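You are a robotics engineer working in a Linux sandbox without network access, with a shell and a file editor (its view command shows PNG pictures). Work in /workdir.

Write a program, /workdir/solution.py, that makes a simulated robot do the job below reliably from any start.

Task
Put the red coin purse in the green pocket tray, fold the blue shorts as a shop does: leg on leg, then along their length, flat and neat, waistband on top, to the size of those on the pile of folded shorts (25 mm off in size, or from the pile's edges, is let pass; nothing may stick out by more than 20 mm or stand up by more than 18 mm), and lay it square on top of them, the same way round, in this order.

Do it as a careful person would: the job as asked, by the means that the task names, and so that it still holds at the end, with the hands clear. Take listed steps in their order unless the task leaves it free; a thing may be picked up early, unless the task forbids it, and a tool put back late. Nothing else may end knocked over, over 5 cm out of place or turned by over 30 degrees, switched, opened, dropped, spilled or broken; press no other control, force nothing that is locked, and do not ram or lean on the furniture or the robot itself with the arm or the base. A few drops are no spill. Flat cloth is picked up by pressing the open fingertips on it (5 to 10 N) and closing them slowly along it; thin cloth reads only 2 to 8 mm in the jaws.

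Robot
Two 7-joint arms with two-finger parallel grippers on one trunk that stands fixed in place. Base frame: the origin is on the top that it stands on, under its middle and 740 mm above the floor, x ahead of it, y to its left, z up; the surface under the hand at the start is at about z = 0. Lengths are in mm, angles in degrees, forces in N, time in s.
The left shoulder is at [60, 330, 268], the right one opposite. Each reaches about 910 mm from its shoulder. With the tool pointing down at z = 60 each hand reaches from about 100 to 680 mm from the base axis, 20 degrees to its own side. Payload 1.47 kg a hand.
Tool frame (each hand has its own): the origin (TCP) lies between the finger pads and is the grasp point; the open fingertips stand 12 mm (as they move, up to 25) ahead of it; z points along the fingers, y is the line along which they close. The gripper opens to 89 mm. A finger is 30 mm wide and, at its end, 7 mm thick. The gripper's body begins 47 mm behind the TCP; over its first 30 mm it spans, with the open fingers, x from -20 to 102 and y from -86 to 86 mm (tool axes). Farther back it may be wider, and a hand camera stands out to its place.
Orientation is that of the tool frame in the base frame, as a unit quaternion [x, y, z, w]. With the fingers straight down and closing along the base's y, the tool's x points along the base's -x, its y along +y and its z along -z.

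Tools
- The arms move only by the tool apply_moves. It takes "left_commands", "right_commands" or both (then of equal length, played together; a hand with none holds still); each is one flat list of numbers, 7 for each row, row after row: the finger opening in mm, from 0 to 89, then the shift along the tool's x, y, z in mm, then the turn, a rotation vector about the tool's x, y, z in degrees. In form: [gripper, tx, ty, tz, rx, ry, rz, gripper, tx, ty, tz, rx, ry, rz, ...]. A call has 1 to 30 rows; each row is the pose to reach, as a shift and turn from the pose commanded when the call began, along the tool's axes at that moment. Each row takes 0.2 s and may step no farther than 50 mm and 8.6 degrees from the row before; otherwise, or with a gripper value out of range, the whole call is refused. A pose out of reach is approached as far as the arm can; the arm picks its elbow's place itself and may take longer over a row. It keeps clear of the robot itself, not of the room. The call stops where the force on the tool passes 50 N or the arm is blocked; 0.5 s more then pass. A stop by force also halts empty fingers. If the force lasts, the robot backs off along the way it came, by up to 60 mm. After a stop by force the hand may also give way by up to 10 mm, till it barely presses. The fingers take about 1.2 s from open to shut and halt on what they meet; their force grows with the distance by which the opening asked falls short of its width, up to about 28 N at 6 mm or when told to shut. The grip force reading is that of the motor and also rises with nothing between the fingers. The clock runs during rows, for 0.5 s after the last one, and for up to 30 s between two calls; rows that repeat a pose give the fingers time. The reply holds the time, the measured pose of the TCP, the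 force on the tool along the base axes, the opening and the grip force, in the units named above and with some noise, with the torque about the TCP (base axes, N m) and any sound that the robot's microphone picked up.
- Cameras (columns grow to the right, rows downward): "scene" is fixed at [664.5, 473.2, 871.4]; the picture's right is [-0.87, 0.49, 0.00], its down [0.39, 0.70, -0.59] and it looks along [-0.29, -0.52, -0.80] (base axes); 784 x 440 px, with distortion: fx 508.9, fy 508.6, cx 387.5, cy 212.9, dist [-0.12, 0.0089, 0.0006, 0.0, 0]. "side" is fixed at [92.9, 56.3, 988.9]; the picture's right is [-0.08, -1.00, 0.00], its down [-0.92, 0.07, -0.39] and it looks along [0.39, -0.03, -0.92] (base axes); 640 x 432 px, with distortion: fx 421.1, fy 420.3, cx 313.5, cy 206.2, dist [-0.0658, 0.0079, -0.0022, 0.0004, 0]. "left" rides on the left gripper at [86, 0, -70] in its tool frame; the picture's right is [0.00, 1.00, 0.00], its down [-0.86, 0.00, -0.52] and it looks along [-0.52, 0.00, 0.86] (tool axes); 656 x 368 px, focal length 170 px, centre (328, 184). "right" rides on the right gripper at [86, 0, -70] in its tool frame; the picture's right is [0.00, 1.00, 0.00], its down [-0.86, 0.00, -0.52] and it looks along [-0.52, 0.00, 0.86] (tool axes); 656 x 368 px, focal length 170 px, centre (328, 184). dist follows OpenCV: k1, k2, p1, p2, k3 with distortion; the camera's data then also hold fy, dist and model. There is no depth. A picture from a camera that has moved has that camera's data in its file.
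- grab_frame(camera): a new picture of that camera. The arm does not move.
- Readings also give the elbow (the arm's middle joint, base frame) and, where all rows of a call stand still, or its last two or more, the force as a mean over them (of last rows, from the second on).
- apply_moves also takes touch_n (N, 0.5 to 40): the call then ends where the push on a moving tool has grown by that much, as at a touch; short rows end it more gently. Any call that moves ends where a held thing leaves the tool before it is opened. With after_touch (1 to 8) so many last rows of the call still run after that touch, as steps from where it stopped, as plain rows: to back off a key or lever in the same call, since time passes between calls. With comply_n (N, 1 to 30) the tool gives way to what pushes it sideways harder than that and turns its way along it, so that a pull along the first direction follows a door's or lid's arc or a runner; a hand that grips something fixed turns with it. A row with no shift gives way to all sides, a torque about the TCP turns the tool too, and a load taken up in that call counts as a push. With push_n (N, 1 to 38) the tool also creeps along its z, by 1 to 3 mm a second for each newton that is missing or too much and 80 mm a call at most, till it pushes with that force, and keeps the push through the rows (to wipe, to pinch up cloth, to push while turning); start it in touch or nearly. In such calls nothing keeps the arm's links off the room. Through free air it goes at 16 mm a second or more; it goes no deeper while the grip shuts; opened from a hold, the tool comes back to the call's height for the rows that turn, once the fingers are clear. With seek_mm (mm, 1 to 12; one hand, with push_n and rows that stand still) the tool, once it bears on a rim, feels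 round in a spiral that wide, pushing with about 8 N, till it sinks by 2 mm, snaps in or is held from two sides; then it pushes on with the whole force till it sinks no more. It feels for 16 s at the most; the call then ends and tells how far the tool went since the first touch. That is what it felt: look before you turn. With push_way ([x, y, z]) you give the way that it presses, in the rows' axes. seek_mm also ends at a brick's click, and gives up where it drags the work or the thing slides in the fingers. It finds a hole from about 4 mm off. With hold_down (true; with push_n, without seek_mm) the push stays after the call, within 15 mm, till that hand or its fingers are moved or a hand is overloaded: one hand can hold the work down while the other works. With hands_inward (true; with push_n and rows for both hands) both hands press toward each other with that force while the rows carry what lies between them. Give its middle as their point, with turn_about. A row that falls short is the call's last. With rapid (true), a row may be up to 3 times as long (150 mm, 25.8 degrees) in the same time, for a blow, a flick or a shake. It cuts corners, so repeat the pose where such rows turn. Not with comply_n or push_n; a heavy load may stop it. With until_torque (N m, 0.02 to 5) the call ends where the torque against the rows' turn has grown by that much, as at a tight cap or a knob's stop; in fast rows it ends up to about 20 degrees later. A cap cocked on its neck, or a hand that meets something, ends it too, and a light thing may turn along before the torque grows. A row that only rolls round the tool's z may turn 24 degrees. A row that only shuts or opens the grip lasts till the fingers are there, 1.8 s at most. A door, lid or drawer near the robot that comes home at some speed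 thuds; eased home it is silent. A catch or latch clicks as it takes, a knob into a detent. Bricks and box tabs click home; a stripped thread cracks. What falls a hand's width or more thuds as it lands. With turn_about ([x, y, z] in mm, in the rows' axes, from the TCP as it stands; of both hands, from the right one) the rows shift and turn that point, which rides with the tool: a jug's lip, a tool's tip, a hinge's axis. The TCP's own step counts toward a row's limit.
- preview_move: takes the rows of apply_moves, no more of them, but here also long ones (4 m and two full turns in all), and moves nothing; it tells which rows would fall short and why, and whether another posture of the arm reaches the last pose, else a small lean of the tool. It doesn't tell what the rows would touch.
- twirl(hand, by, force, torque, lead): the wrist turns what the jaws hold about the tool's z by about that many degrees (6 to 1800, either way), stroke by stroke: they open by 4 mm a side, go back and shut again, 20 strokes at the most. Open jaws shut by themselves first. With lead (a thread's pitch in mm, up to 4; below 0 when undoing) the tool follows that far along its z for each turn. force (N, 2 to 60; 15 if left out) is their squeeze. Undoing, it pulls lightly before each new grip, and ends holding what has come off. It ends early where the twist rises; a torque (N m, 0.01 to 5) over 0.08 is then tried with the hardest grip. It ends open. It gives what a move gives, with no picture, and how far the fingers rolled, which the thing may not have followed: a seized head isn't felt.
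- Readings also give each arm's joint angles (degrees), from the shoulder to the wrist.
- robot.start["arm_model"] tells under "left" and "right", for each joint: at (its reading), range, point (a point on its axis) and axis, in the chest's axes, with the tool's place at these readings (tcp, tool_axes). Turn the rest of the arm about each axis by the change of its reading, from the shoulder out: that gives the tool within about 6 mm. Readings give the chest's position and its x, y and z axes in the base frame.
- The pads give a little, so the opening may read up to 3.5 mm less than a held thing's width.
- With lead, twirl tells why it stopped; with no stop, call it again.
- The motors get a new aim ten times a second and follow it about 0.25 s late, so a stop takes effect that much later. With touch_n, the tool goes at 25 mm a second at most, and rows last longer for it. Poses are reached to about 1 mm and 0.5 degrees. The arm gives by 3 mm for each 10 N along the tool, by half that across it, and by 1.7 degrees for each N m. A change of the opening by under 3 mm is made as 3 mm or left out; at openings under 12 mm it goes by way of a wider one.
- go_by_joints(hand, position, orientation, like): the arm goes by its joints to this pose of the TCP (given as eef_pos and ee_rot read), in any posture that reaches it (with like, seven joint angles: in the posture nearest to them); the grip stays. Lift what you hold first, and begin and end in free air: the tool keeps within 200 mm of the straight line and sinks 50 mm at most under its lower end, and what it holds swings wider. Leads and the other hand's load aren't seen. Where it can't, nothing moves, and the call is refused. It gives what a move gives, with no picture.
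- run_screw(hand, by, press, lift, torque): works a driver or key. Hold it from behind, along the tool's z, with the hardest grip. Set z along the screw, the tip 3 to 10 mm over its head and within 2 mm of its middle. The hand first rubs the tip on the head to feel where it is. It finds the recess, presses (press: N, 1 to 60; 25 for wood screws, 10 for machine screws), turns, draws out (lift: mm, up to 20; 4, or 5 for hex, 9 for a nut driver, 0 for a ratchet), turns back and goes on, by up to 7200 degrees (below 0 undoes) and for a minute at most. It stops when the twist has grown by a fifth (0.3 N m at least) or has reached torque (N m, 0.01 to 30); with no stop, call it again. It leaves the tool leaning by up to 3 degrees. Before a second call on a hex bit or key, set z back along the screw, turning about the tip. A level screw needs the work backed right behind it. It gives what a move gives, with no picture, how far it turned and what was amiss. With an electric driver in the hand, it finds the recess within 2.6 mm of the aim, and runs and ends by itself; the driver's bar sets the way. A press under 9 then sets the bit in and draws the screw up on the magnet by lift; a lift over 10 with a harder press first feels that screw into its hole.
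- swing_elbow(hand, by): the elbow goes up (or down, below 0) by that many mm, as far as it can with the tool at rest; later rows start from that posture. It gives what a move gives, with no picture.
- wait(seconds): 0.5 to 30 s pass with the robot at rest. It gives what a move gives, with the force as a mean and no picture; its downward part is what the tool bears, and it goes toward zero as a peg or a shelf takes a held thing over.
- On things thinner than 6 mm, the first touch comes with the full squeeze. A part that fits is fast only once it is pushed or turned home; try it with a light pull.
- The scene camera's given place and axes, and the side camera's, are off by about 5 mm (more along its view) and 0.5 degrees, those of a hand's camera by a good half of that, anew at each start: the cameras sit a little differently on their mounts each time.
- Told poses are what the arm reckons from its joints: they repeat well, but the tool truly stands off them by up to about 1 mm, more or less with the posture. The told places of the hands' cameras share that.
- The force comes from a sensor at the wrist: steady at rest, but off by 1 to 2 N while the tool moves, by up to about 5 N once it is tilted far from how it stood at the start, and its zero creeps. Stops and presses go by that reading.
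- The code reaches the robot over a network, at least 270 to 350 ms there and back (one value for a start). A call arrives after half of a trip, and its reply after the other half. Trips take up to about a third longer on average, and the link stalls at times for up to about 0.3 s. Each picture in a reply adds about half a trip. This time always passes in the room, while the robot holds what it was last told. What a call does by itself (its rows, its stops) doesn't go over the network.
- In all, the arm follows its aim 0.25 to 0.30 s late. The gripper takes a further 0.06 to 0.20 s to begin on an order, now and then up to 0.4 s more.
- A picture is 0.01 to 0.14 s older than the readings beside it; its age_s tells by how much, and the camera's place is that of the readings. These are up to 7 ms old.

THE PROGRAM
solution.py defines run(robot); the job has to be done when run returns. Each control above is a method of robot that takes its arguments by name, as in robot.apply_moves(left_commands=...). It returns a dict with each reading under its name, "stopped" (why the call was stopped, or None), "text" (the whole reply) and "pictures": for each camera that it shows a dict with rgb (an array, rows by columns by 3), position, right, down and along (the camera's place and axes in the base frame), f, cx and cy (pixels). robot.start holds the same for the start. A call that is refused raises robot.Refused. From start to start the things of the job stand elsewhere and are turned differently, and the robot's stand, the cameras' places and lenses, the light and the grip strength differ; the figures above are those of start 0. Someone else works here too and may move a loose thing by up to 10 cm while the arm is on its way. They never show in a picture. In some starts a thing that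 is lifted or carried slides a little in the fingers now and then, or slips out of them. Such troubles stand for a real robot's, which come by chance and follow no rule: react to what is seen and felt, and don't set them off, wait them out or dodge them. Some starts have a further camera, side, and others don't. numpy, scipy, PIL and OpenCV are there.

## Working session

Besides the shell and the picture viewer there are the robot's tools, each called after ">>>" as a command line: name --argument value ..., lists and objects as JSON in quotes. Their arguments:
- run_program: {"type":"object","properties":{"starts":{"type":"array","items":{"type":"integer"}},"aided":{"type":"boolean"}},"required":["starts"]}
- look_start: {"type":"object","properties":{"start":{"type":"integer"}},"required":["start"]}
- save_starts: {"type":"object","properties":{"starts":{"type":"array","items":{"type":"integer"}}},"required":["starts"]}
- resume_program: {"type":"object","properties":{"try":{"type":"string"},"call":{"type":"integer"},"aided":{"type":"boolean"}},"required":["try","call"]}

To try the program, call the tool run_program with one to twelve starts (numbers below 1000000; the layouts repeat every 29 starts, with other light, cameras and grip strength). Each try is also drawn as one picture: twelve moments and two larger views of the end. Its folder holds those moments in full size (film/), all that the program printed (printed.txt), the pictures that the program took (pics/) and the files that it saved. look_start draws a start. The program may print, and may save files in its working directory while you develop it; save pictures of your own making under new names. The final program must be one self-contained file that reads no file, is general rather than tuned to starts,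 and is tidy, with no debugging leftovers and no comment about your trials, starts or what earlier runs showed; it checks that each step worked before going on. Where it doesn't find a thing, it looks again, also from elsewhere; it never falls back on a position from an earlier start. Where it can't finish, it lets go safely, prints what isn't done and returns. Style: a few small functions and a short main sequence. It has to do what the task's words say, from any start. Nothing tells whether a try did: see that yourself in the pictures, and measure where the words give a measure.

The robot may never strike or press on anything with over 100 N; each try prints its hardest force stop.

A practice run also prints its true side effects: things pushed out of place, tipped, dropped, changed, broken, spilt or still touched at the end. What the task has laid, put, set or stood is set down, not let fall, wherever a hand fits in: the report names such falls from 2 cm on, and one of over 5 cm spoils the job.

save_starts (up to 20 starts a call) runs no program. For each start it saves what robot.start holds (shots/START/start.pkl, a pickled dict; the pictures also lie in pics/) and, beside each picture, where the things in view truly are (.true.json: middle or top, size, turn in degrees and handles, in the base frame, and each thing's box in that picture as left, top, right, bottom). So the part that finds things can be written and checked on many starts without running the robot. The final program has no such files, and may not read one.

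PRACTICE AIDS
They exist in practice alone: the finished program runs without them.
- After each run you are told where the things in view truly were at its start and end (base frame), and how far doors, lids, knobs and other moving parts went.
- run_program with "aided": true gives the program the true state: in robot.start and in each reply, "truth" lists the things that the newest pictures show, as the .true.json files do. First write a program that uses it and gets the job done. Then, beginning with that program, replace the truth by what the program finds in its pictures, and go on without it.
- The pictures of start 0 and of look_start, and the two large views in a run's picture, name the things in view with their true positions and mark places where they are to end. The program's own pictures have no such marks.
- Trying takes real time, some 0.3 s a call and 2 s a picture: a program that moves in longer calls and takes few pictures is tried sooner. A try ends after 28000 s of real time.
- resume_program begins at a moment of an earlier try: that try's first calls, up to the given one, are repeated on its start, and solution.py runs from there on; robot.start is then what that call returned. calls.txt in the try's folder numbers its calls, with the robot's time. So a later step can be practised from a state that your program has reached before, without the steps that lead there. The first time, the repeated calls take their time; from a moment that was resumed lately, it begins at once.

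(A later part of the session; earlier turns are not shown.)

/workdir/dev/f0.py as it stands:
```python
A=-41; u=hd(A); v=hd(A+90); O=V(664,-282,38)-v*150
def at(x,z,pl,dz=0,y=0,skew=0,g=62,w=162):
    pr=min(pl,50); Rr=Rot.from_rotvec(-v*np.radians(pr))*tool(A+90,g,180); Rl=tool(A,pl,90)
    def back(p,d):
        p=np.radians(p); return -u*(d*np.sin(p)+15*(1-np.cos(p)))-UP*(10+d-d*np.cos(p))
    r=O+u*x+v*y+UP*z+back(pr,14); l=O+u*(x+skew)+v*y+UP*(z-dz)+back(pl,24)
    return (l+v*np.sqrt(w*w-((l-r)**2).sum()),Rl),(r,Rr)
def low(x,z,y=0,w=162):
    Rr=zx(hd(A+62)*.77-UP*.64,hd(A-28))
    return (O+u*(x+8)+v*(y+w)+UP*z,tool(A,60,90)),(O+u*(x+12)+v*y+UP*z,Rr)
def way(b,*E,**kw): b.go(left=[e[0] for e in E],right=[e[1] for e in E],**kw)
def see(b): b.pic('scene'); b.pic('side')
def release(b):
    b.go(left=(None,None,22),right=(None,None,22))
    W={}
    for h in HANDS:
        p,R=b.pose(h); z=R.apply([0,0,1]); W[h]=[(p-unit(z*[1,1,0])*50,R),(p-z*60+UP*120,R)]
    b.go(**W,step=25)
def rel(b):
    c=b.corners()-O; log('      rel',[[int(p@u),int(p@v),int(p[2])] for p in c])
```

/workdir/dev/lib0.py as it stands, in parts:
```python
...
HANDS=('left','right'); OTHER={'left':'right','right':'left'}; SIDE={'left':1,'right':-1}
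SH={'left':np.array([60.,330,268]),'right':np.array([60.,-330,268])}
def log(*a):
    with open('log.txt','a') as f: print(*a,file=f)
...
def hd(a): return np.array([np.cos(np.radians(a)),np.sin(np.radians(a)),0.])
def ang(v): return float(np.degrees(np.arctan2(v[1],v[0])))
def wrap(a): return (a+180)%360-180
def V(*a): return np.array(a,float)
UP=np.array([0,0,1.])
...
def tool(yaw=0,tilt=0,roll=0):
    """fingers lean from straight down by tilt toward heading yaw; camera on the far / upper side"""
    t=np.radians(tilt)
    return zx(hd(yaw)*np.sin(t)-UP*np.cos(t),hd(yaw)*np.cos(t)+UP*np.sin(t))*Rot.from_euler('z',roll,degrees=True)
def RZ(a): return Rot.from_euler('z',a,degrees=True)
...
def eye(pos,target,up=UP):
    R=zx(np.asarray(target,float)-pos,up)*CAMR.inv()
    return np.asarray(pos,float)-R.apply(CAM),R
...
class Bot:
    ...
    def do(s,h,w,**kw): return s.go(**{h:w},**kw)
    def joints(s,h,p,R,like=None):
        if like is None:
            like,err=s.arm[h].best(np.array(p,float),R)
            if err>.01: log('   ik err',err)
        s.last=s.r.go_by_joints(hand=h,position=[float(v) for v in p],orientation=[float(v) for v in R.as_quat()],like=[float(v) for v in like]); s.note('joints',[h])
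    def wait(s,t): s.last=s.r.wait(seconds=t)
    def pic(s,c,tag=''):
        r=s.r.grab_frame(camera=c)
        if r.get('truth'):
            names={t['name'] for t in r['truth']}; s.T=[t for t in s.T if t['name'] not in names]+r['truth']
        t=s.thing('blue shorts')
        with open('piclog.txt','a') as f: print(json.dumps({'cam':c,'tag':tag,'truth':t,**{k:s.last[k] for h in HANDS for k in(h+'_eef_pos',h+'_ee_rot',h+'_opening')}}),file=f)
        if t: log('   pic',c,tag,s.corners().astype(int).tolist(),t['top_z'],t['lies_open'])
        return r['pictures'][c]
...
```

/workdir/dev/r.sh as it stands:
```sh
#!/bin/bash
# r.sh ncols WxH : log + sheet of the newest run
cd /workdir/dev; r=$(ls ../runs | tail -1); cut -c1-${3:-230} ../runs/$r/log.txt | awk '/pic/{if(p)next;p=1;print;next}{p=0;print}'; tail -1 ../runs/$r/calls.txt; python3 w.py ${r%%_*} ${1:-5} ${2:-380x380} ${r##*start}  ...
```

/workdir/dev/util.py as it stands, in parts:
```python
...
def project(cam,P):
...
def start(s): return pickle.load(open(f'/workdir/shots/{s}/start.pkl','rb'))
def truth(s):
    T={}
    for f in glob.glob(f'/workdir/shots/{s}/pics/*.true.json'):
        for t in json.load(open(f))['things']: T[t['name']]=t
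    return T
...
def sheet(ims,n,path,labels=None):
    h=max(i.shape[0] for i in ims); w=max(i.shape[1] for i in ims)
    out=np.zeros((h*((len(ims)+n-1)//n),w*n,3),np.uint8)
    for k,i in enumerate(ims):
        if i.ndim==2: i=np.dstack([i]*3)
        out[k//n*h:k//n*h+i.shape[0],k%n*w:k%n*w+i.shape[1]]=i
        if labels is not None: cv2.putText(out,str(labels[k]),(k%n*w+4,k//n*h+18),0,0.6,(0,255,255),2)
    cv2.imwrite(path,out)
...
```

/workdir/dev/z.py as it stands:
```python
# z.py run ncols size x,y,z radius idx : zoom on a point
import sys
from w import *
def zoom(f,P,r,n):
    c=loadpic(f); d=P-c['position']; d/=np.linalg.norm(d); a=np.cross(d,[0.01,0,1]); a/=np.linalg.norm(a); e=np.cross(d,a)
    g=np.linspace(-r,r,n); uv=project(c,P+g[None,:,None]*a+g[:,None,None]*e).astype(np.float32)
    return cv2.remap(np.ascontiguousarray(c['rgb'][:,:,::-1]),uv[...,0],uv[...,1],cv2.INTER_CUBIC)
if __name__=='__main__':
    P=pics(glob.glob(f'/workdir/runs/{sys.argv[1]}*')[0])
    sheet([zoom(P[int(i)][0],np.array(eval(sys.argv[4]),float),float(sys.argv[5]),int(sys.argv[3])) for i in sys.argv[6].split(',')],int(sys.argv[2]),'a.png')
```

View /workdir/dev/a.png

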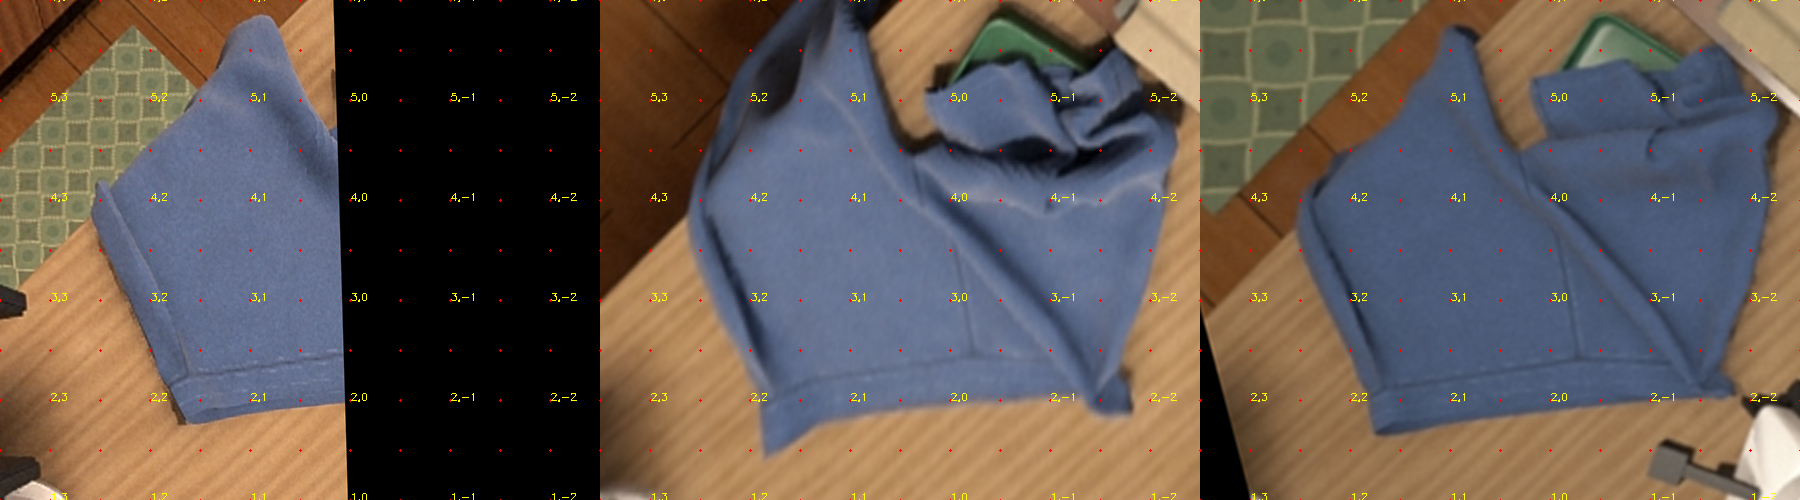

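```bash
cd /workdir; cat > dev/e22.py <<'E'
def run(robot):
    b=Bot(robot)
    def see(): b.pic('right'); b.pic('scene')
    b.do('left',(V(300,300,300),tool(-30,20)))
    b.joints('right',*eye(V(130,60,150),V(230,190,60))); b.pic('right')
    b.do('right',eye(V(260,30,130),V(290,215,70))); b.pic('right')
    R=tool(-67,0)
    b.do('left',[(V(315,165,100),R,0),(V(315,165,32),)]); see()
    b.do('left',[(V(295,215,32),)],step=10); see()
    b.do('left',[(V(288,232,32),)],step=10); see()
    b.do('left',[(V(288,232,15),)],step=5,touch_n=6); see()
    b.do('left',[(V(288,232,150),)]); see()
E
cat dev/lib0.py dev/e22.py > solution.py
```

```text
(no output)
```

>>> resume_program --try "runs/011_start4" --call 33 --aided true

```text
start 4: the program crashed; ended at 68 s after 2 calls; force stops 0; side effects: none; picture: runs/024_start4/film.png
truly, at the start (base frame, mm): red coin purse middle [362.0, -324.0, 10.0], turned 133.0 degrees; din dish top [521.0, -79.0, 4.0], turned 148.0 degrees; blue shorts middle [415.0, -639.0, 34.0], its own corners (two of the hem, then the upper outer ends) [[443.0, -676.0, 1.0], [520.0, -571.0, 1.0], [440.0, -505.0, 5.0], [324.0, -600.0, 2.0]], the middle of its top edge [448.0, -568.0, 1.0], 18% lying open; green pocket tray middle [521.0, -79.0, 11.0], turned 148.0 degrees; folded beige shorts middle [664.0, -282.0, 30.0], turned 49.0 degrees; folded grey shorts middle [685.0, -285.0, 14.0], turned 47.0 degrees; linen board middle [669.0, -280.0, 3.0], turned 48.0 degrees
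truly, at the end (base frame, mm): red coin purse middle [362.0, -324.0, 10.0], turned 133.0 degrees; din dish top [521.0, -79.0, 4.0], turned 148.0 degrees; blue shorts middle [393.0, 20.0, -2.0], its own corners (two of the hem, then the upper outer ends) [[563.0, -160.0, 22.0], [497.0, 186.0, -203.0], [193.0, 152.0, 32.0], [222.0, -171.0, 15.0]], the middle of its top edge [198.0, 10.0, 2.0], 61% lying open; green pocket tray middle [521.0, -79.0, 11.0], turned 148.0 degrees
Traceback (most recent call last):
  File "solution.py", line 131, in run
    b.joints('right',*eye(V(130,60,150),V(230,190,60))); b.pic('right')
    ~~~~~~~~^^^^^^^^^^^^^^^^^^^^^^^^^^^^^^^^^^^^^^^^^^^
  File "solution.py", line 108, in joints
    s.last=s.r.go_by_joints(hand=h,position=[float(v) for v in p],orientation=[float(v) for v in R.as_quat()],like=[float(v) for v in like]); s.note('joints',[h])
           ~~~~~~~~~~~~~~~~^^^^^^^^^^^^^^^^^^^^^^^^^^^^^^^^^^^^^^^^^^^^^^^^^^^^^^^^^^^^^^^^^^^^^^^^^^^^^^^^^^^^^^^^^^^^^^^^^^^^^^^^^^^^^^^^^
Refused: it found no way there; nothing moved
```

```bash
cd /workdir/dev; ./r.sh 4 400x300 200; python3 z.py 024 4 450 260,195,15 130 0,1,2,3,4,5,6,7,8,9,10,11
```

```text
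[1s t=67.6]   L(300 300 300) o=49.6 F=[-0.1, -0.6, 0.0] q(23 -70 -15 156 -10 73 -13)
34 67.6 s apply_movesTraceback (most recent call last):
  File "/workdir/dev/w.py", line 29, in <module>
    P=pics(run); k=sys.argv[5]
  File "/workdir/dev/w.py", line 7, in pics
    L=[json.loads(l) for l in open(run+'/piclog.txt')]
                              ~~~~^^^^^^^^^^^^^^^^^^^
FileNotFoundError: [Errno 2] No such file or directory: '/workdir/runs/024_start4/piclog.txt'
Traceback (most recent call last):
  File "/workdir/dev/z.py", line 9, in <module>
    P=pics(glob.glob(f'/workdir/runs/{sys.argv[1]}*')[0])
  File "/workdir/dev/w.py", line 7, in pics
    L=[json.loads(l) for l in open(run+'/piclog.txt')]
                              ~~~~^^^^^^^^^^^^^^^^^^^
FileNotFoundError: [Errno 2] No such file or directory: '/workdir/runs/024_start4/piclog.txt'
```

View /workdir/dev/a.png

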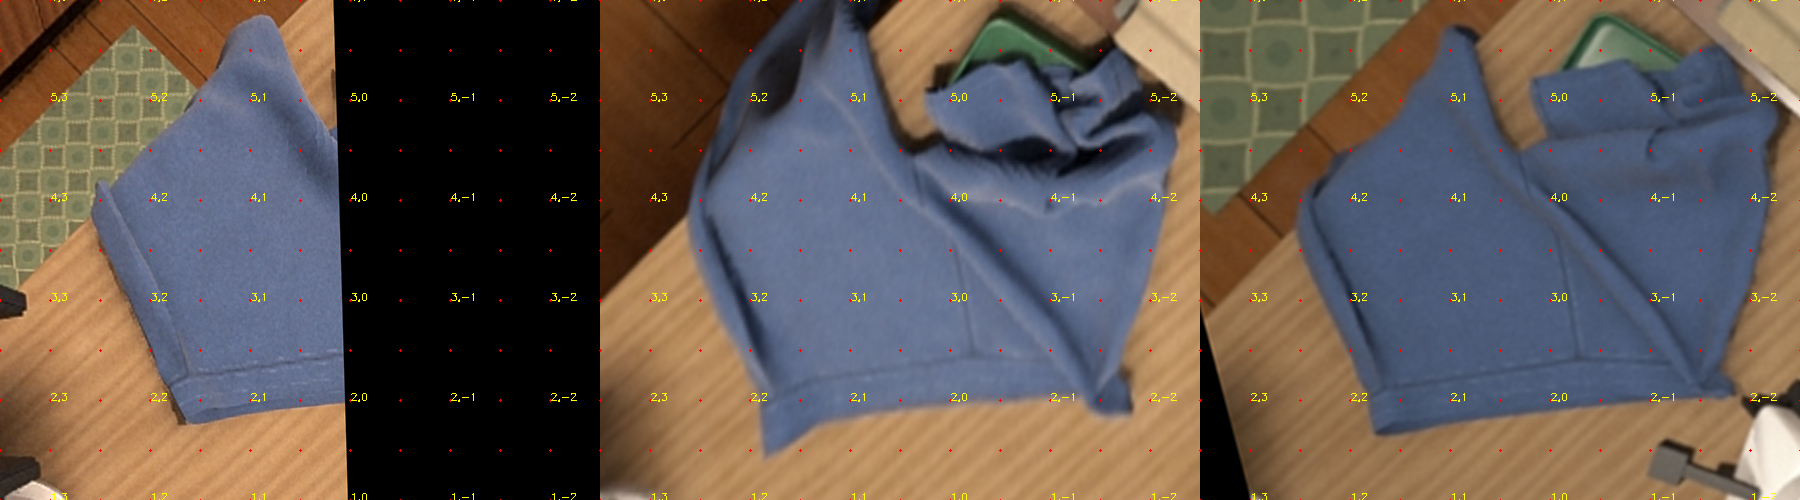

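```bash
cd /workdir; rm dev/a.png; cat > dev/e22.py <<'E'
def run(robot):
    b=Bot(robot)
    def see(): b.pic('right'); b.pic('scene')
    b.do('left',(V(300,300,300),tool(-30,20)))
    b.do('right',(V(180,60,90),tool(60,50),89)); b.pic('right')
    b.do('right',(V(200,-10,90),tool(65,55),89)); b.pic('right')
    R=tool(-67,0)
    b.do('left',[(V(315,165,200),R,0),(V(315,165,32),)]); see()
    b.do('left',[(V(295,215,32),)],step=10); see()
    b.do('left',[(V(288,232,32),)],step=10); see()
    b.do('left',[(V(288,232,15),)],step=5,touch_n=6); see()
    b.do('left',[(V(288,232,150),)]); see()
E
cat dev/lib0.py dev/e22.py > solution.py
```

```text
(no output)
```

>>> resume_program --try "runs/011_start4" --call 33 --aided true

```text
start 4: the program ran to its end; ended at 87 s after 20 calls; force stops 0; side effects: none; picture: runs/025_start4/film.png
truly, at the start (base frame, mm): red coin purse middle [362.0, -324.0, 10.0], turned 133.0 degrees; din dish top [521.0, -79.0, 4.0], turned 148.0 degrees; blue shorts middle [415.0, -639.0, 34.0], its own corners (two of the hem, then the upper outer ends) [[443.0, -676.0, 1.0], [520.0, -571.0, 1.0], [440.0, -505.0, 5.0], [324.0, -600.0, 2.0]], the middle of its top edge [448.0, -568.0, 1.0], 18% lying open; green pocket tray middle [521.0, -79.0, 11.0], turned 148.0 degrees; folded beige shorts middle [664.0, -282.0, 30.0], turned 49.0 degrees; folded grey shorts middle [685.0, -285.0, 14.0], turned 47.0 degrees; linen board middle [669.0, -280.0, 3.0], turned 48.0 degrees
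truly, at the end (base frame, mm): red coin purse middle [362.0, -324.0, 10.0], turned 133.0 degrees; din dish top [521.0, -78.0, 4.0], turned 148.0 degrees; blue shorts middle [389.0, 33.0, -8.0], its own corners (two of the hem, then the upper outer ends) [[563.0, -160.0, 22.0], [462.0, 191.0, -225.0], [178.0, 184.0, 25.0], [216.0, -155.0, 18.0]], the middle of its top edge [196.0, 19.0, 2.0], 62% lying open; green pocket tray middle [521.0, -78.0, 11.0], turned 148.0 degrees
```

```bash
cd /workdir/dev; ./r.sh 4 400x300 200; python3 z.py 025 4 400 260,195,15 130 0,1,2,3,4,5,6,7,8,9,10,11
```

```text
[1s t=67.6]   L(300 300 300) o=49.6 F=[-0.1, -0.6, 0.0] q(23 -70 -15 156 -10 73 -13)
[2s t=69.5]   R(211 -173 217) o=64.3 F=[0.5, -0.9, -1.1] q(-18 -106 19 178 55 101 -75)
   off 267.1 ["right hand out of reach, approached as far as the arm can: row 3 (row 3: the arm would meet the robot's body; short by 44.0 mm and 3.0 degrees)", 'stops so far: 1']
   pic right  [[563, -160, 22], [497, 186, -203], [193, 152, 32], [222, -171, 15], [198, 10, 2]] 68.0 0.61
[4s t=71.1]   R(211 -173 217) o=88.7 F=[0.5, -1.1, -1.2] q(-18 -106 19 178 55 101 -75)
   off 206.9 ["right hand out of reach, approached as far as the arm can: row 1 (row 1: the arm would meet the robot's body; short by 41.0 mm and 4.0 degrees)", 'stops so far: 1']
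   pic right  [[563, -160, 22], [497, 186, -203], [193, 152, 32], [222, -171, 15], [198, 10, 2]] 68.0 0.61
[7s t=74.5]   L(316 165 32) o=0.0 F=[0.1, -0.6, 0.1] q(47 -6 -15 162 -3 23 -32)
   pic right  [[563, -160, 22], [496, 186, -203], [193, 152, 32], [222, -171, 15], [198, 10, 2]] 68.0 0.61
[16s t=77.6]   L(294 214 32) o=0.0 F=[0.4, -0.8, 0.1] q(41 -14 -18 171 -10 23 -34)
   pic right  [[563, -160, 22], [491, 189, -207], [187, 169, 31], [219, -166, 16], [197, 13, 2]] 69.0 0.62
[24s t=79.9]   L(288 232 32) o=0.0 F=[0.4, -1.0, 0.2] q(38 -17 -19 173 -13 23 -35)
   pic right  [[563, -160, 22], [455, 186, -224], [178, 185, 25], [216, -156, 17], [196, 19, 2]] 69.0 0.62
[33s t=82.5]  stopped in row 3 (left hand): the force on the tool changed by as much as was asked; the c L(288 232 27) o=0.0 F=[-0.4, -1.2, 2.1] q(38 -15 -19 173 -13 22 -36)
   pic right  [[563, -160, 22], [461, 190, -225], [180, 186, 27], [216, -155, 17], [196, 19, 2]] 69.0 0.62
[42s t=85.3]   L(287 232 149) o=0.0 F=[0.0, -0.2, -0.1] q(36 -43 -14 165 -11 57 -35)
   pic right  [[563, -160, 22], [462, 191, -225], [178, 184, 25], [216, -155, 18], [196, 19, 2]] 69.0 0.62
53 86.3 s grab_frame
```

View /workdir/dev/a.png

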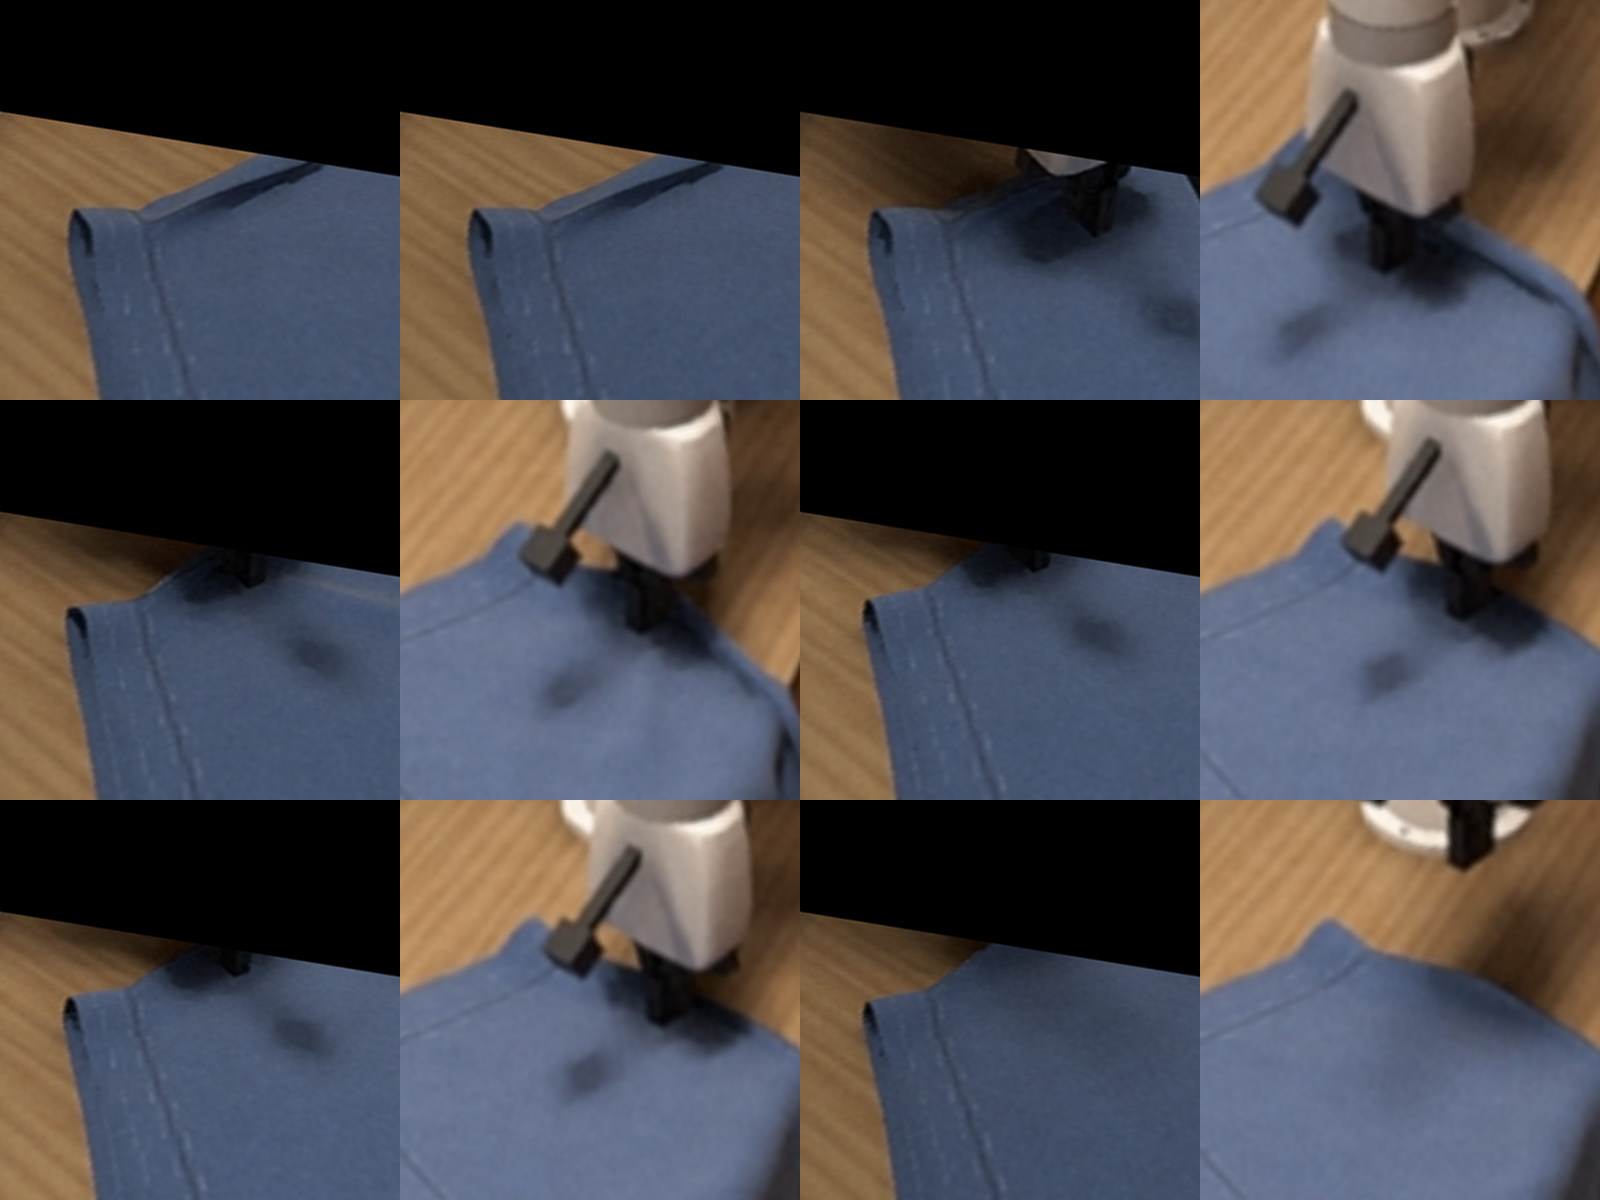

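```bash
cd /workdir; rm dev/a.png; tail -1 runs/023_start4/calls.txt; cat > dev/e23.py <<'E'
def run(robot):
    b=Bot(robot)
    P=lambda x,y,z:O+u*x+v*y+UP*z
    def look(): b.pic('left'); b.pic('scene'); rel(b)
    b.do('left',eye(P(-270,230,170),P(-60,180,60)))
    R=tool(A+90,15); tip=R.apply([-15,0,24])
    b.do('right',[(P(-20,150,90)-tip,R,0),(P(-20,150,14)-tip,)]); look()
    b.do('right',[(P(-55,250,14)-tip,),(P(-55,250,120)-tip,)],step=10); look()
    R=tool(A+90,0); tip=R.apply([0,0,24])
    for f,t in((8,0),(25,4)):
        b.do('right',[(P(-135,172,90)-tip,R),(P(-135,172,20)-tip,)])
        b.do('right',[(P(-135,172,-20)-tip,)],step=5,touch_n=f)
        if t: b.wait(t)
        look()
        b.do('right',[(P(-135,172,120)-tip,)]); look()
E
cat dev/lib0.py dev/f0.py dev/e23.py > solution.py
```

```text
102 199.0 s grab_frame
```

>>> resume_program --try "runs/023_start4" --call 102 --aided true

```text
start 4: the program ran to its end; ended at 233 s after 22 calls; force stops 0; side effects: none; picture: runs/026_start4/film.png
truly, at the start (base frame, mm): red coin purse middle [362.0, -324.0, 10.0], turned 133.0 degrees; din dish top [521.0, -79.0, 4.0], turned 148.0 degrees; blue shorts middle [415.0, -639.0, 34.0], its own corners (two of the hem, then the upper outer ends) [[443.0, -676.0, 1.0], [520.0, -571.0, 1.0], [440.0, -505.0, 5.0], [324.0, -600.0, 2.0]], the middle of its top edge [448.0, -568.0, 1.0], 18% lying open; green pocket tray middle [521.0, -79.0, 11.0], turned 148.0 degrees; folded beige shorts middle [664.0, -282.0, 30.0], turned 49.0 degrees; folded grey shorts middle [685.0, -285.0, 14.0], turned 47.0 degrees; linen board middle [669.0, -280.0, 3.0], turned 48.0 degrees
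truly, at the end (base frame, mm): red coin purse middle [362.0, -324.0, 10.0], turned 133.0 degrees; din dish top [521.0, -78.0, 4.0], turned 148.0 degrees; blue shorts middle [652.0, -261.0, 51.0], its own corners (two of the hem, then the upper outer ends) [[685.0, -91.0, 8.0], [689.0, -132.0, 25.0], [567.0, -138.0, 39.0], [573.0, -161.0, 20.0]], the middle of its top edge [475.0, -259.0, 50.0], 28% lying open; green pocket tray middle [521.0, -78.0, 11.0], turned 148.0 degrees; folded beige shorts middle [664.0, -282.0, 30.0], turned 49.0 degrees; folded grey shorts middle [685.0, -286.0, 14.0], turned 47.0 degrees; linen board middle [669.0, -280.0, 3.0], turned 48.0 degrees; lower tier middle [691.0, -366.0, -178.0], turned 135.0 degrees; beige picnic tray middle [605.0, -390.0, -198.0], turned 135.0 degrees
```

```bash
cd /workdir/dev; ./r.sh 4 450x340 150
```

```text
[2s t=202.8]  stopped in row 12 (left hand): the arm was blocked; the commanded pose is now the measured L(558 -105 133) o=21.8 F=[-0.3, -0.5, -0.5] q
[6s t=206.5]   R(655 -263 80) o=0.0 F=[0.1, 0.0, 1.0] q(-14 30 19 108 3 33 -49)
   pic left  [[687, -97, 7], [689, -133, 28], [559, -183, 69], [566, -166, 43], [471, -285, 49]] 82.0 0.3
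      rel [[-104, 304, -31], [-78, 278, -10], [-144, 155, 31], [-150, 173, 5], [-143, 21, 11]]
[32s t=212.7]   R(694 -164 184) o=0.0 F=[0.6, -0.1, -0.6] q(-2 30 18 89 -0 50 -36)
   pic left  [[687, -93, 8], [689, -132, 27], [573, -140, 49], [575, -161, 27], [479, -262, 54]] 96.0 0.28
      rel [[-106, 307, -30], [-79, 279, -11], [-161, 197, 11], [-146, 182, -11], [-152, 43, 16]]
[36s t=215.9]  stopped in row 5 (left hand): the arm was blocked (hand on the other arm); the commanded p R(578 -178 96) o=0.0 F=[0.6, -0.4, 0.5] q(2 
[37s t=217.4]  stopped in row 3 (right hand): the force on the tool changed by as much as was asked (hand R(579 -177 96) o=0.0 F=[-0.1, -0.7, 1.2] q(2
   pic left  [[687, -93, 8], [689, -132, 27], [573, -140, 49], [575, -161, 27], [479, -262, 54]] 96.0 0.28
      rel [[-106, 307, -30], [-79, 279, -11], [-161, 197, 11], [-146, 182, -11], [-152, 43, 16]]
[40s t=220.0]   R(575 -176 182) o=0.0 F=[0.6, 0.2, -0.3] q(2 16 16 106 -5 59 -28)
   pic left  [[687, -93, 8], [689, -132, 27], [573, -140, 49], [575, -161, 27], [479, -262, 54]] 96.0 0.28
      rel [[-106, 307, -30], [-79, 279, -11], [-161, 197, 11], [-146, 182, -11], [-152, 43, 16]]
[42s t=222.5]   R(582 -178 92) o=0.0 F=[1.9, -2.9, 15.4] q(2 24 15 110 -7 46 -28)
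   off 11.9 ['the left wrist leant on something, up to 44 N', 'hardest press of base, trunk or arm so far: 43 N', 'stops so far: 3']
[47s t=224.5]  stopped in row 6 (left hand): the arm was blocked (hand on the other arm); the commanded p R(584 -176 84) o=0.0 F=[2.0, -1.6, -1.1] q(0
   pic left  [[685, -91, 8], [689, -132, 25], [567, -138, 39], [573, -161, 20], [475, -259, 50]] 95.0 0.28
      rel [[-109, 307, -30], [-79, 279, -13], [-167, 195, 1], [-148, 181, -18], [-157, 43, 12]]
[55s t=232.1]   R(576 -176 182) o=0.0 F=[0.3, 0.2, 0.0] q(-1 15 18 107 -2 57 -32)
   pic left  [[685, -91, 8], [689, -132, 25], [567, -138, 39], [573, -161, 20], [475, -259, 50]] 95.0 0.28
      rel [[-109, 307, -30], [-79, 279, -13], [-167, 195, 1], [-148, 181, -18], [-157, 43, 12]]
124 233.0 s grab_frame
```

View /workdir/dev/a.png

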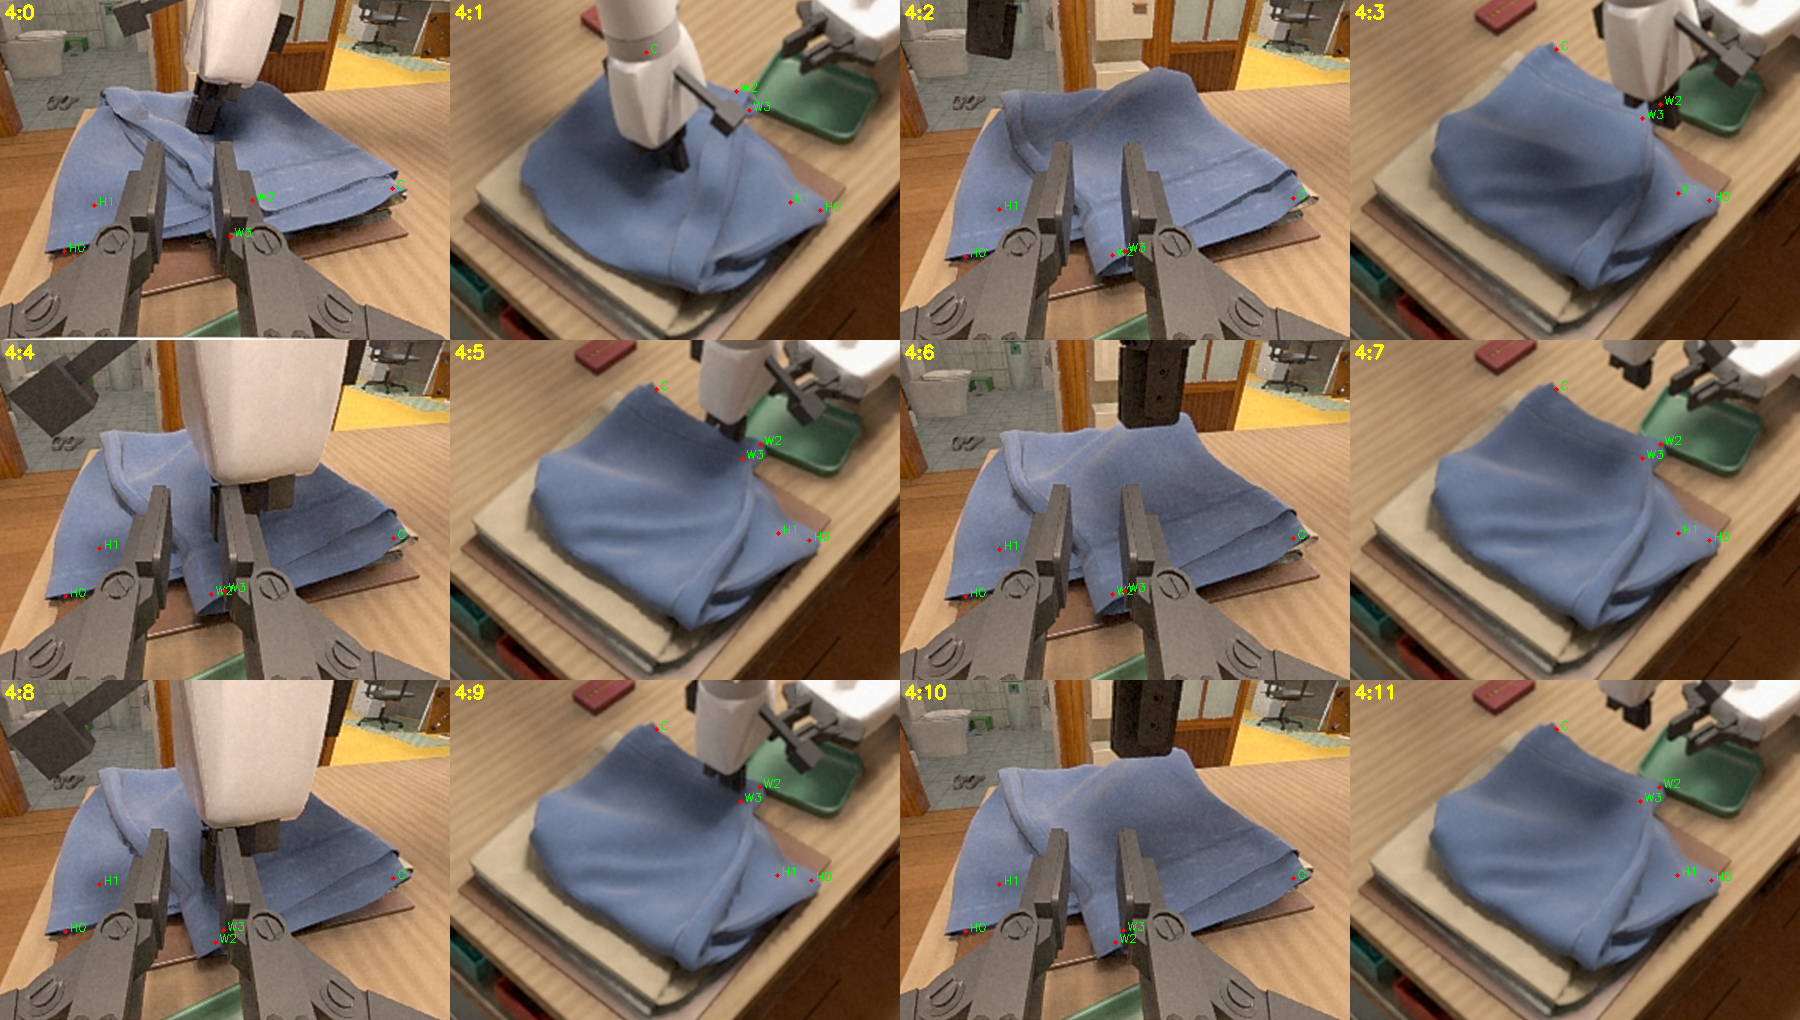

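```bash
cd /workdir/dev; cat > m10.py <<'E'
from util import *
from lib0 import *
for s in range(29):
    T=truth(s); oc=np.array(T['blue shorts']['own_corners']); a=ang(oc[0]-oc[2])+35; w=oc[3]
    p=T.get('folded beige shorts'); o=[s,w[:2].astype(int).tolist(),'seam',int(wrap(a-20)),'dR',int(np.hypot(*(w-SH['right'])[:2])),int(ang(w-SH['right'])),'dL',int(np.hypot(*(w-SH['left'])[:2]))]
    if p:
        A=p['yaw']-90; c=np.array(p['centre']); f=lambda q:RZ(-A).apply(np.array(q,float)-c)[:2].astype(int).tolist()
        o+=['A',int(wrap(A)),'L',f(SH['left']),'R',f(SH['right']),'tray',f(T['green pocket tray']['centre'])]
    print(*o)
E
python3 m10.py | tr -d ',' ; python3 -c "
from util import *
S=start(4); print(S.keys()); print(S['arm_model']['left']); print({k:v for k,v in S['pictures']['scene'].items() if k!='rgb'})"
```

```text
0 [592 -266] seam -19 dR 535 6 dL 798 A 1 L [-557 114] R [-568 -545] tray [-255 -17]
1 [208 -336] seam -78 dR 148 -2 dL 682 A -46 L [-614 -41] R [-139 -500] tray [-248 35]
2 [237 -455] seam -77 dR 216 -35 dL 804 A -40 L [-717 16] R [-293 -488] tray [-248 45]
3 [325 -671] seam -73 dR 431 -52 dL 1035 A -47 L [-908 34] R [-426 -416] tray [-252 -39]
4 [324 -600] seam -73 dR 377 -45 dL 966 A -41 L [-857 65] R [-424 -432] tray [-241 59]
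5 [542 -229] seam -44 dR 492 11 dL 738 A 0 L [-559 97] R [-559 -563] tray [-249 -76]
6 [228 -547] seam -96 dR 274 -52 dL 892 A -43 L [-816 110] R [-366 -372] tray [-257 -29]
7 [258 -581] seam -76 dR 319 -51 dL 932 A -45 L [-801 57] R [-335 -408] tray [-250 18]
8 [247 -432] seam -91 dR 213 -28 dL 784 A -45 L [-765 -47] R [-299 -514] tray [-263 -47]
9 [171 -597] seam -69 dR 289 -67 dL 933
10 [282 -555] seam -84 dR 316 -45 dL 912 A -43 L [-806 26] R [-356 -456] tray [-233 -29]
11 [229 -598] seam -71 dR 316 -57 dL 943 A -41 L [-800 128] R [-367 -369] tray [-251 -19]
12 [302 -475] seam -93 dR 282 -30 dL 840 A -42 L [-806 -10] R [-364 -500] tray [-241 -34]
13 [349 -478] seam -78 dR 324 -27 dL 858 A -44 L [-809 -18] R [-350 -493] tray [-247 -8]
14 [589 -246] seam -29 dR 535 9 dL 782 A 1 L [-554 130] R [-566 -529] tray [-235 -29]
15 [201 -637] seam -68 dR 337 -65 dL 977 A -45 L [-809 99] R [-342 -366] tray [-245 4]
16 [737 212] seam 17 dR 867 38 dL 687 A 49 L [-435 101] R [-933 -331] tray [-243 31]
17 [169 -453] seam -70 dR 164 -48 dL 790 A -42 L [-654 41] R [-213 -449] tray [-247 51]
18 [575 -230] seam -39 dR 524 10 dL 760 A 2 L [-560 131] R [-583 -527] tray [-252 -13]
19 [203 -583] seam -98 dR 290 -60 dL 924 A -44 L [-812 105] R [-353 -369] tray [-240 -21]
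20 [229 -552] seam -90 dR 279 -52 dL 898 A -47 L [-808 21] R [-326 -428] tray [-247 -68]
21 [295 -606] seam -80 dR 362 -49 dL 965 A -41 L [-899 130] R [-466 -367] tray [-237 37]
22 [238 -546] seam -92 dR 279 -50 dL 893
23 [602 -249] seam -25 dR 548 8 dL 793 A 2 L [-553 122] R [-576 -537] tray [-235 -41]
24 [206 -587] seam -75 dR 295 -60 dL 928 A -42 L [-816 100] R [-375 -390] tray [-245 -9]
25 [331 -551] seam -68 dR 349 -39 dL 921
26 [210 -494] seam -85 dR 222 -47 dL 837 A -44 L [-757 33] R [-299 -441] tray [-239 39]
27 [80 -483] seam -131 dR 154 -82 dL 813 A -91 L [-838 -456] R [-178 -445] tray [-254 -38]
28 [314 -513] seam -78 dR 313 -35 dL 880 A -43 L [-819 34] R [-369 -448] tray [-259 42]
dict_keys(['stopped', 'text', 'time', 'left_eef_pos', 'left_ee_rot', 'left_ft_force', 'left_ft_torque', 'left_opening', 'left_gripper_force', 'left_joint angles', 'left_elbow', 'right_eef_pos', 'right_ee_rot', 'right_ft_force', 'right_ft_torque', 'right_opening', 'right_gripper_force', 'right_joint angles', 'right_elbow', 'chest position', 'chest axes', 'pictures', 'arm_model'])
{'at': [33.71, 12.2, 9.29, 91.53, -2.04, 76.44, -136.78], 'range': [[-175.0, 175.0], [-116.0, 118.0], [-175.0, 175.0], [-3.0, 181.0], [-175.0, 175.0], [-95.0, 178.0], [-175.0, 175.0]], 'point': [[60.0, 330.0, 0.0], [60.0, 330.0, 0.0], [111.5, 295.6, 286.4], [148.9, 260.5, 275.5], [406.5, 21.8, 270.4], [406.5, 21.8, 270.4], [461.8, -30.2, 173.4]], 'axis': [[0.0, 0.0, -1.0], [0.555, 0.8318, 0.0], [-0.1758, 0.1173, -0.9774], [0.679, 0.7334, -0.0341], [-0.7079, 0.6663, 0.2346], [0.6855, 0.7281, 0.0005], [-0.0002, -0.0005, 1.0]], 'slides': [False, False, False, False, False, False, False], 'tcp': [461.9, -30.2, 23.6], 'tool_axes': [[-1.0, 0.0009, -0.0002], [0.0009, 1.0, 0.0005], [0.0002, 0.0005, -1.0]]}
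{'position': array([1357.2, -319. ,  957.7]), 'right': array([0.0406, 0.9992, 0.    ]), 'down': array([ 0.6522, -0.0265, -0.7576]), 'along': array([-0.757 ,  0.0308, -0.6527]), 'f': 558.9, 'cx': 387.5, 'cy': 212.9, 'fy': 558.6, 'dist': array([-0.12  ,  0.0089,  0.0006,  0.    ,  0.    ]), 'model': 'radial', 'age_s': 0.035}
```

```bash
cd /workdir/dev; cat > m11.py <<'E'
from util import *
from lib0 import *
im=np.full((700,1000,3),255,np.uint8); col={'purse':(0,0,255),'tray':(0,160,0),'rim':(0,80,0),'cloth':(255,0,0),'beige':(0,200,220),'wood':(0,90,160),'board':(200,0,200),'body':(0,0,0)}
px=lambda rg,bg:(int(400+rg*400),int(350-bg*400))
for v in np.arange(-1,1.6,.2):
    cv2.line(im,px(v,-1),px(v,1),(220,)*3); cv2.line(im,px(-1,v),px(1.5,v),(220,)*3); cv2.putText(im,'%.1f'%v,px(v,-.85),0,.4,0); cv2.putText(im,'%.1f'%v,px(-1,v),0,.4,0)
for s in range(29):
    T=truth(s); S=start(s); pts={}
    pu=T['red coin purse']; pts['purse']=np.array(pu['centre'])+UP*10+hd(pu['yaw']+90)*12
    t=T['green pocket tray']; pts['tray']=np.array(t['centre'])-UP*7; pts['rim']=np.array(t['centre'])+UP*9+hd(t['yaw'])*51; pts['cloth']=np.array(T['blue shorts']['centre'])
    if 'folded beige shorts' in T:
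        p=T['folded beige shorts']; pts['beige']=np.array(p['centre']); pts['wood']=pts['beige']*[1,1,0]+RZ(p['yaw']-90).apply([-380,-100,0]); pts['board']=pts['beige']*[1,1,.2]+RZ(p['yaw']-90).apply([-120,120,0])
    for n,c in S['pictures'].items():
        f=np.log(cv2.blur(c['rgb'].astype(np.float32),(3,3))+6)
        for k,P in pts.items():
            x,y=project(c,P).round().astype(int)
            if 0<=x<f.shape[1] and 0<=y<f.shape[0]:
                r,g,b=f[y,x]; cv2.circle(im,px(r-g,b-g),3,col[k],-1 if n in HANDS else 1)
cv2.imwrite('a.png',im)
P=[start(s)['pictures'][h]['rgb'][:,:,::-1] for s,h in((2,'right'),(9,'left'))]
sheet([im,np.vstack(P)],2,'a.png')
E
python3 m11.py
```

```text
(no output)
```

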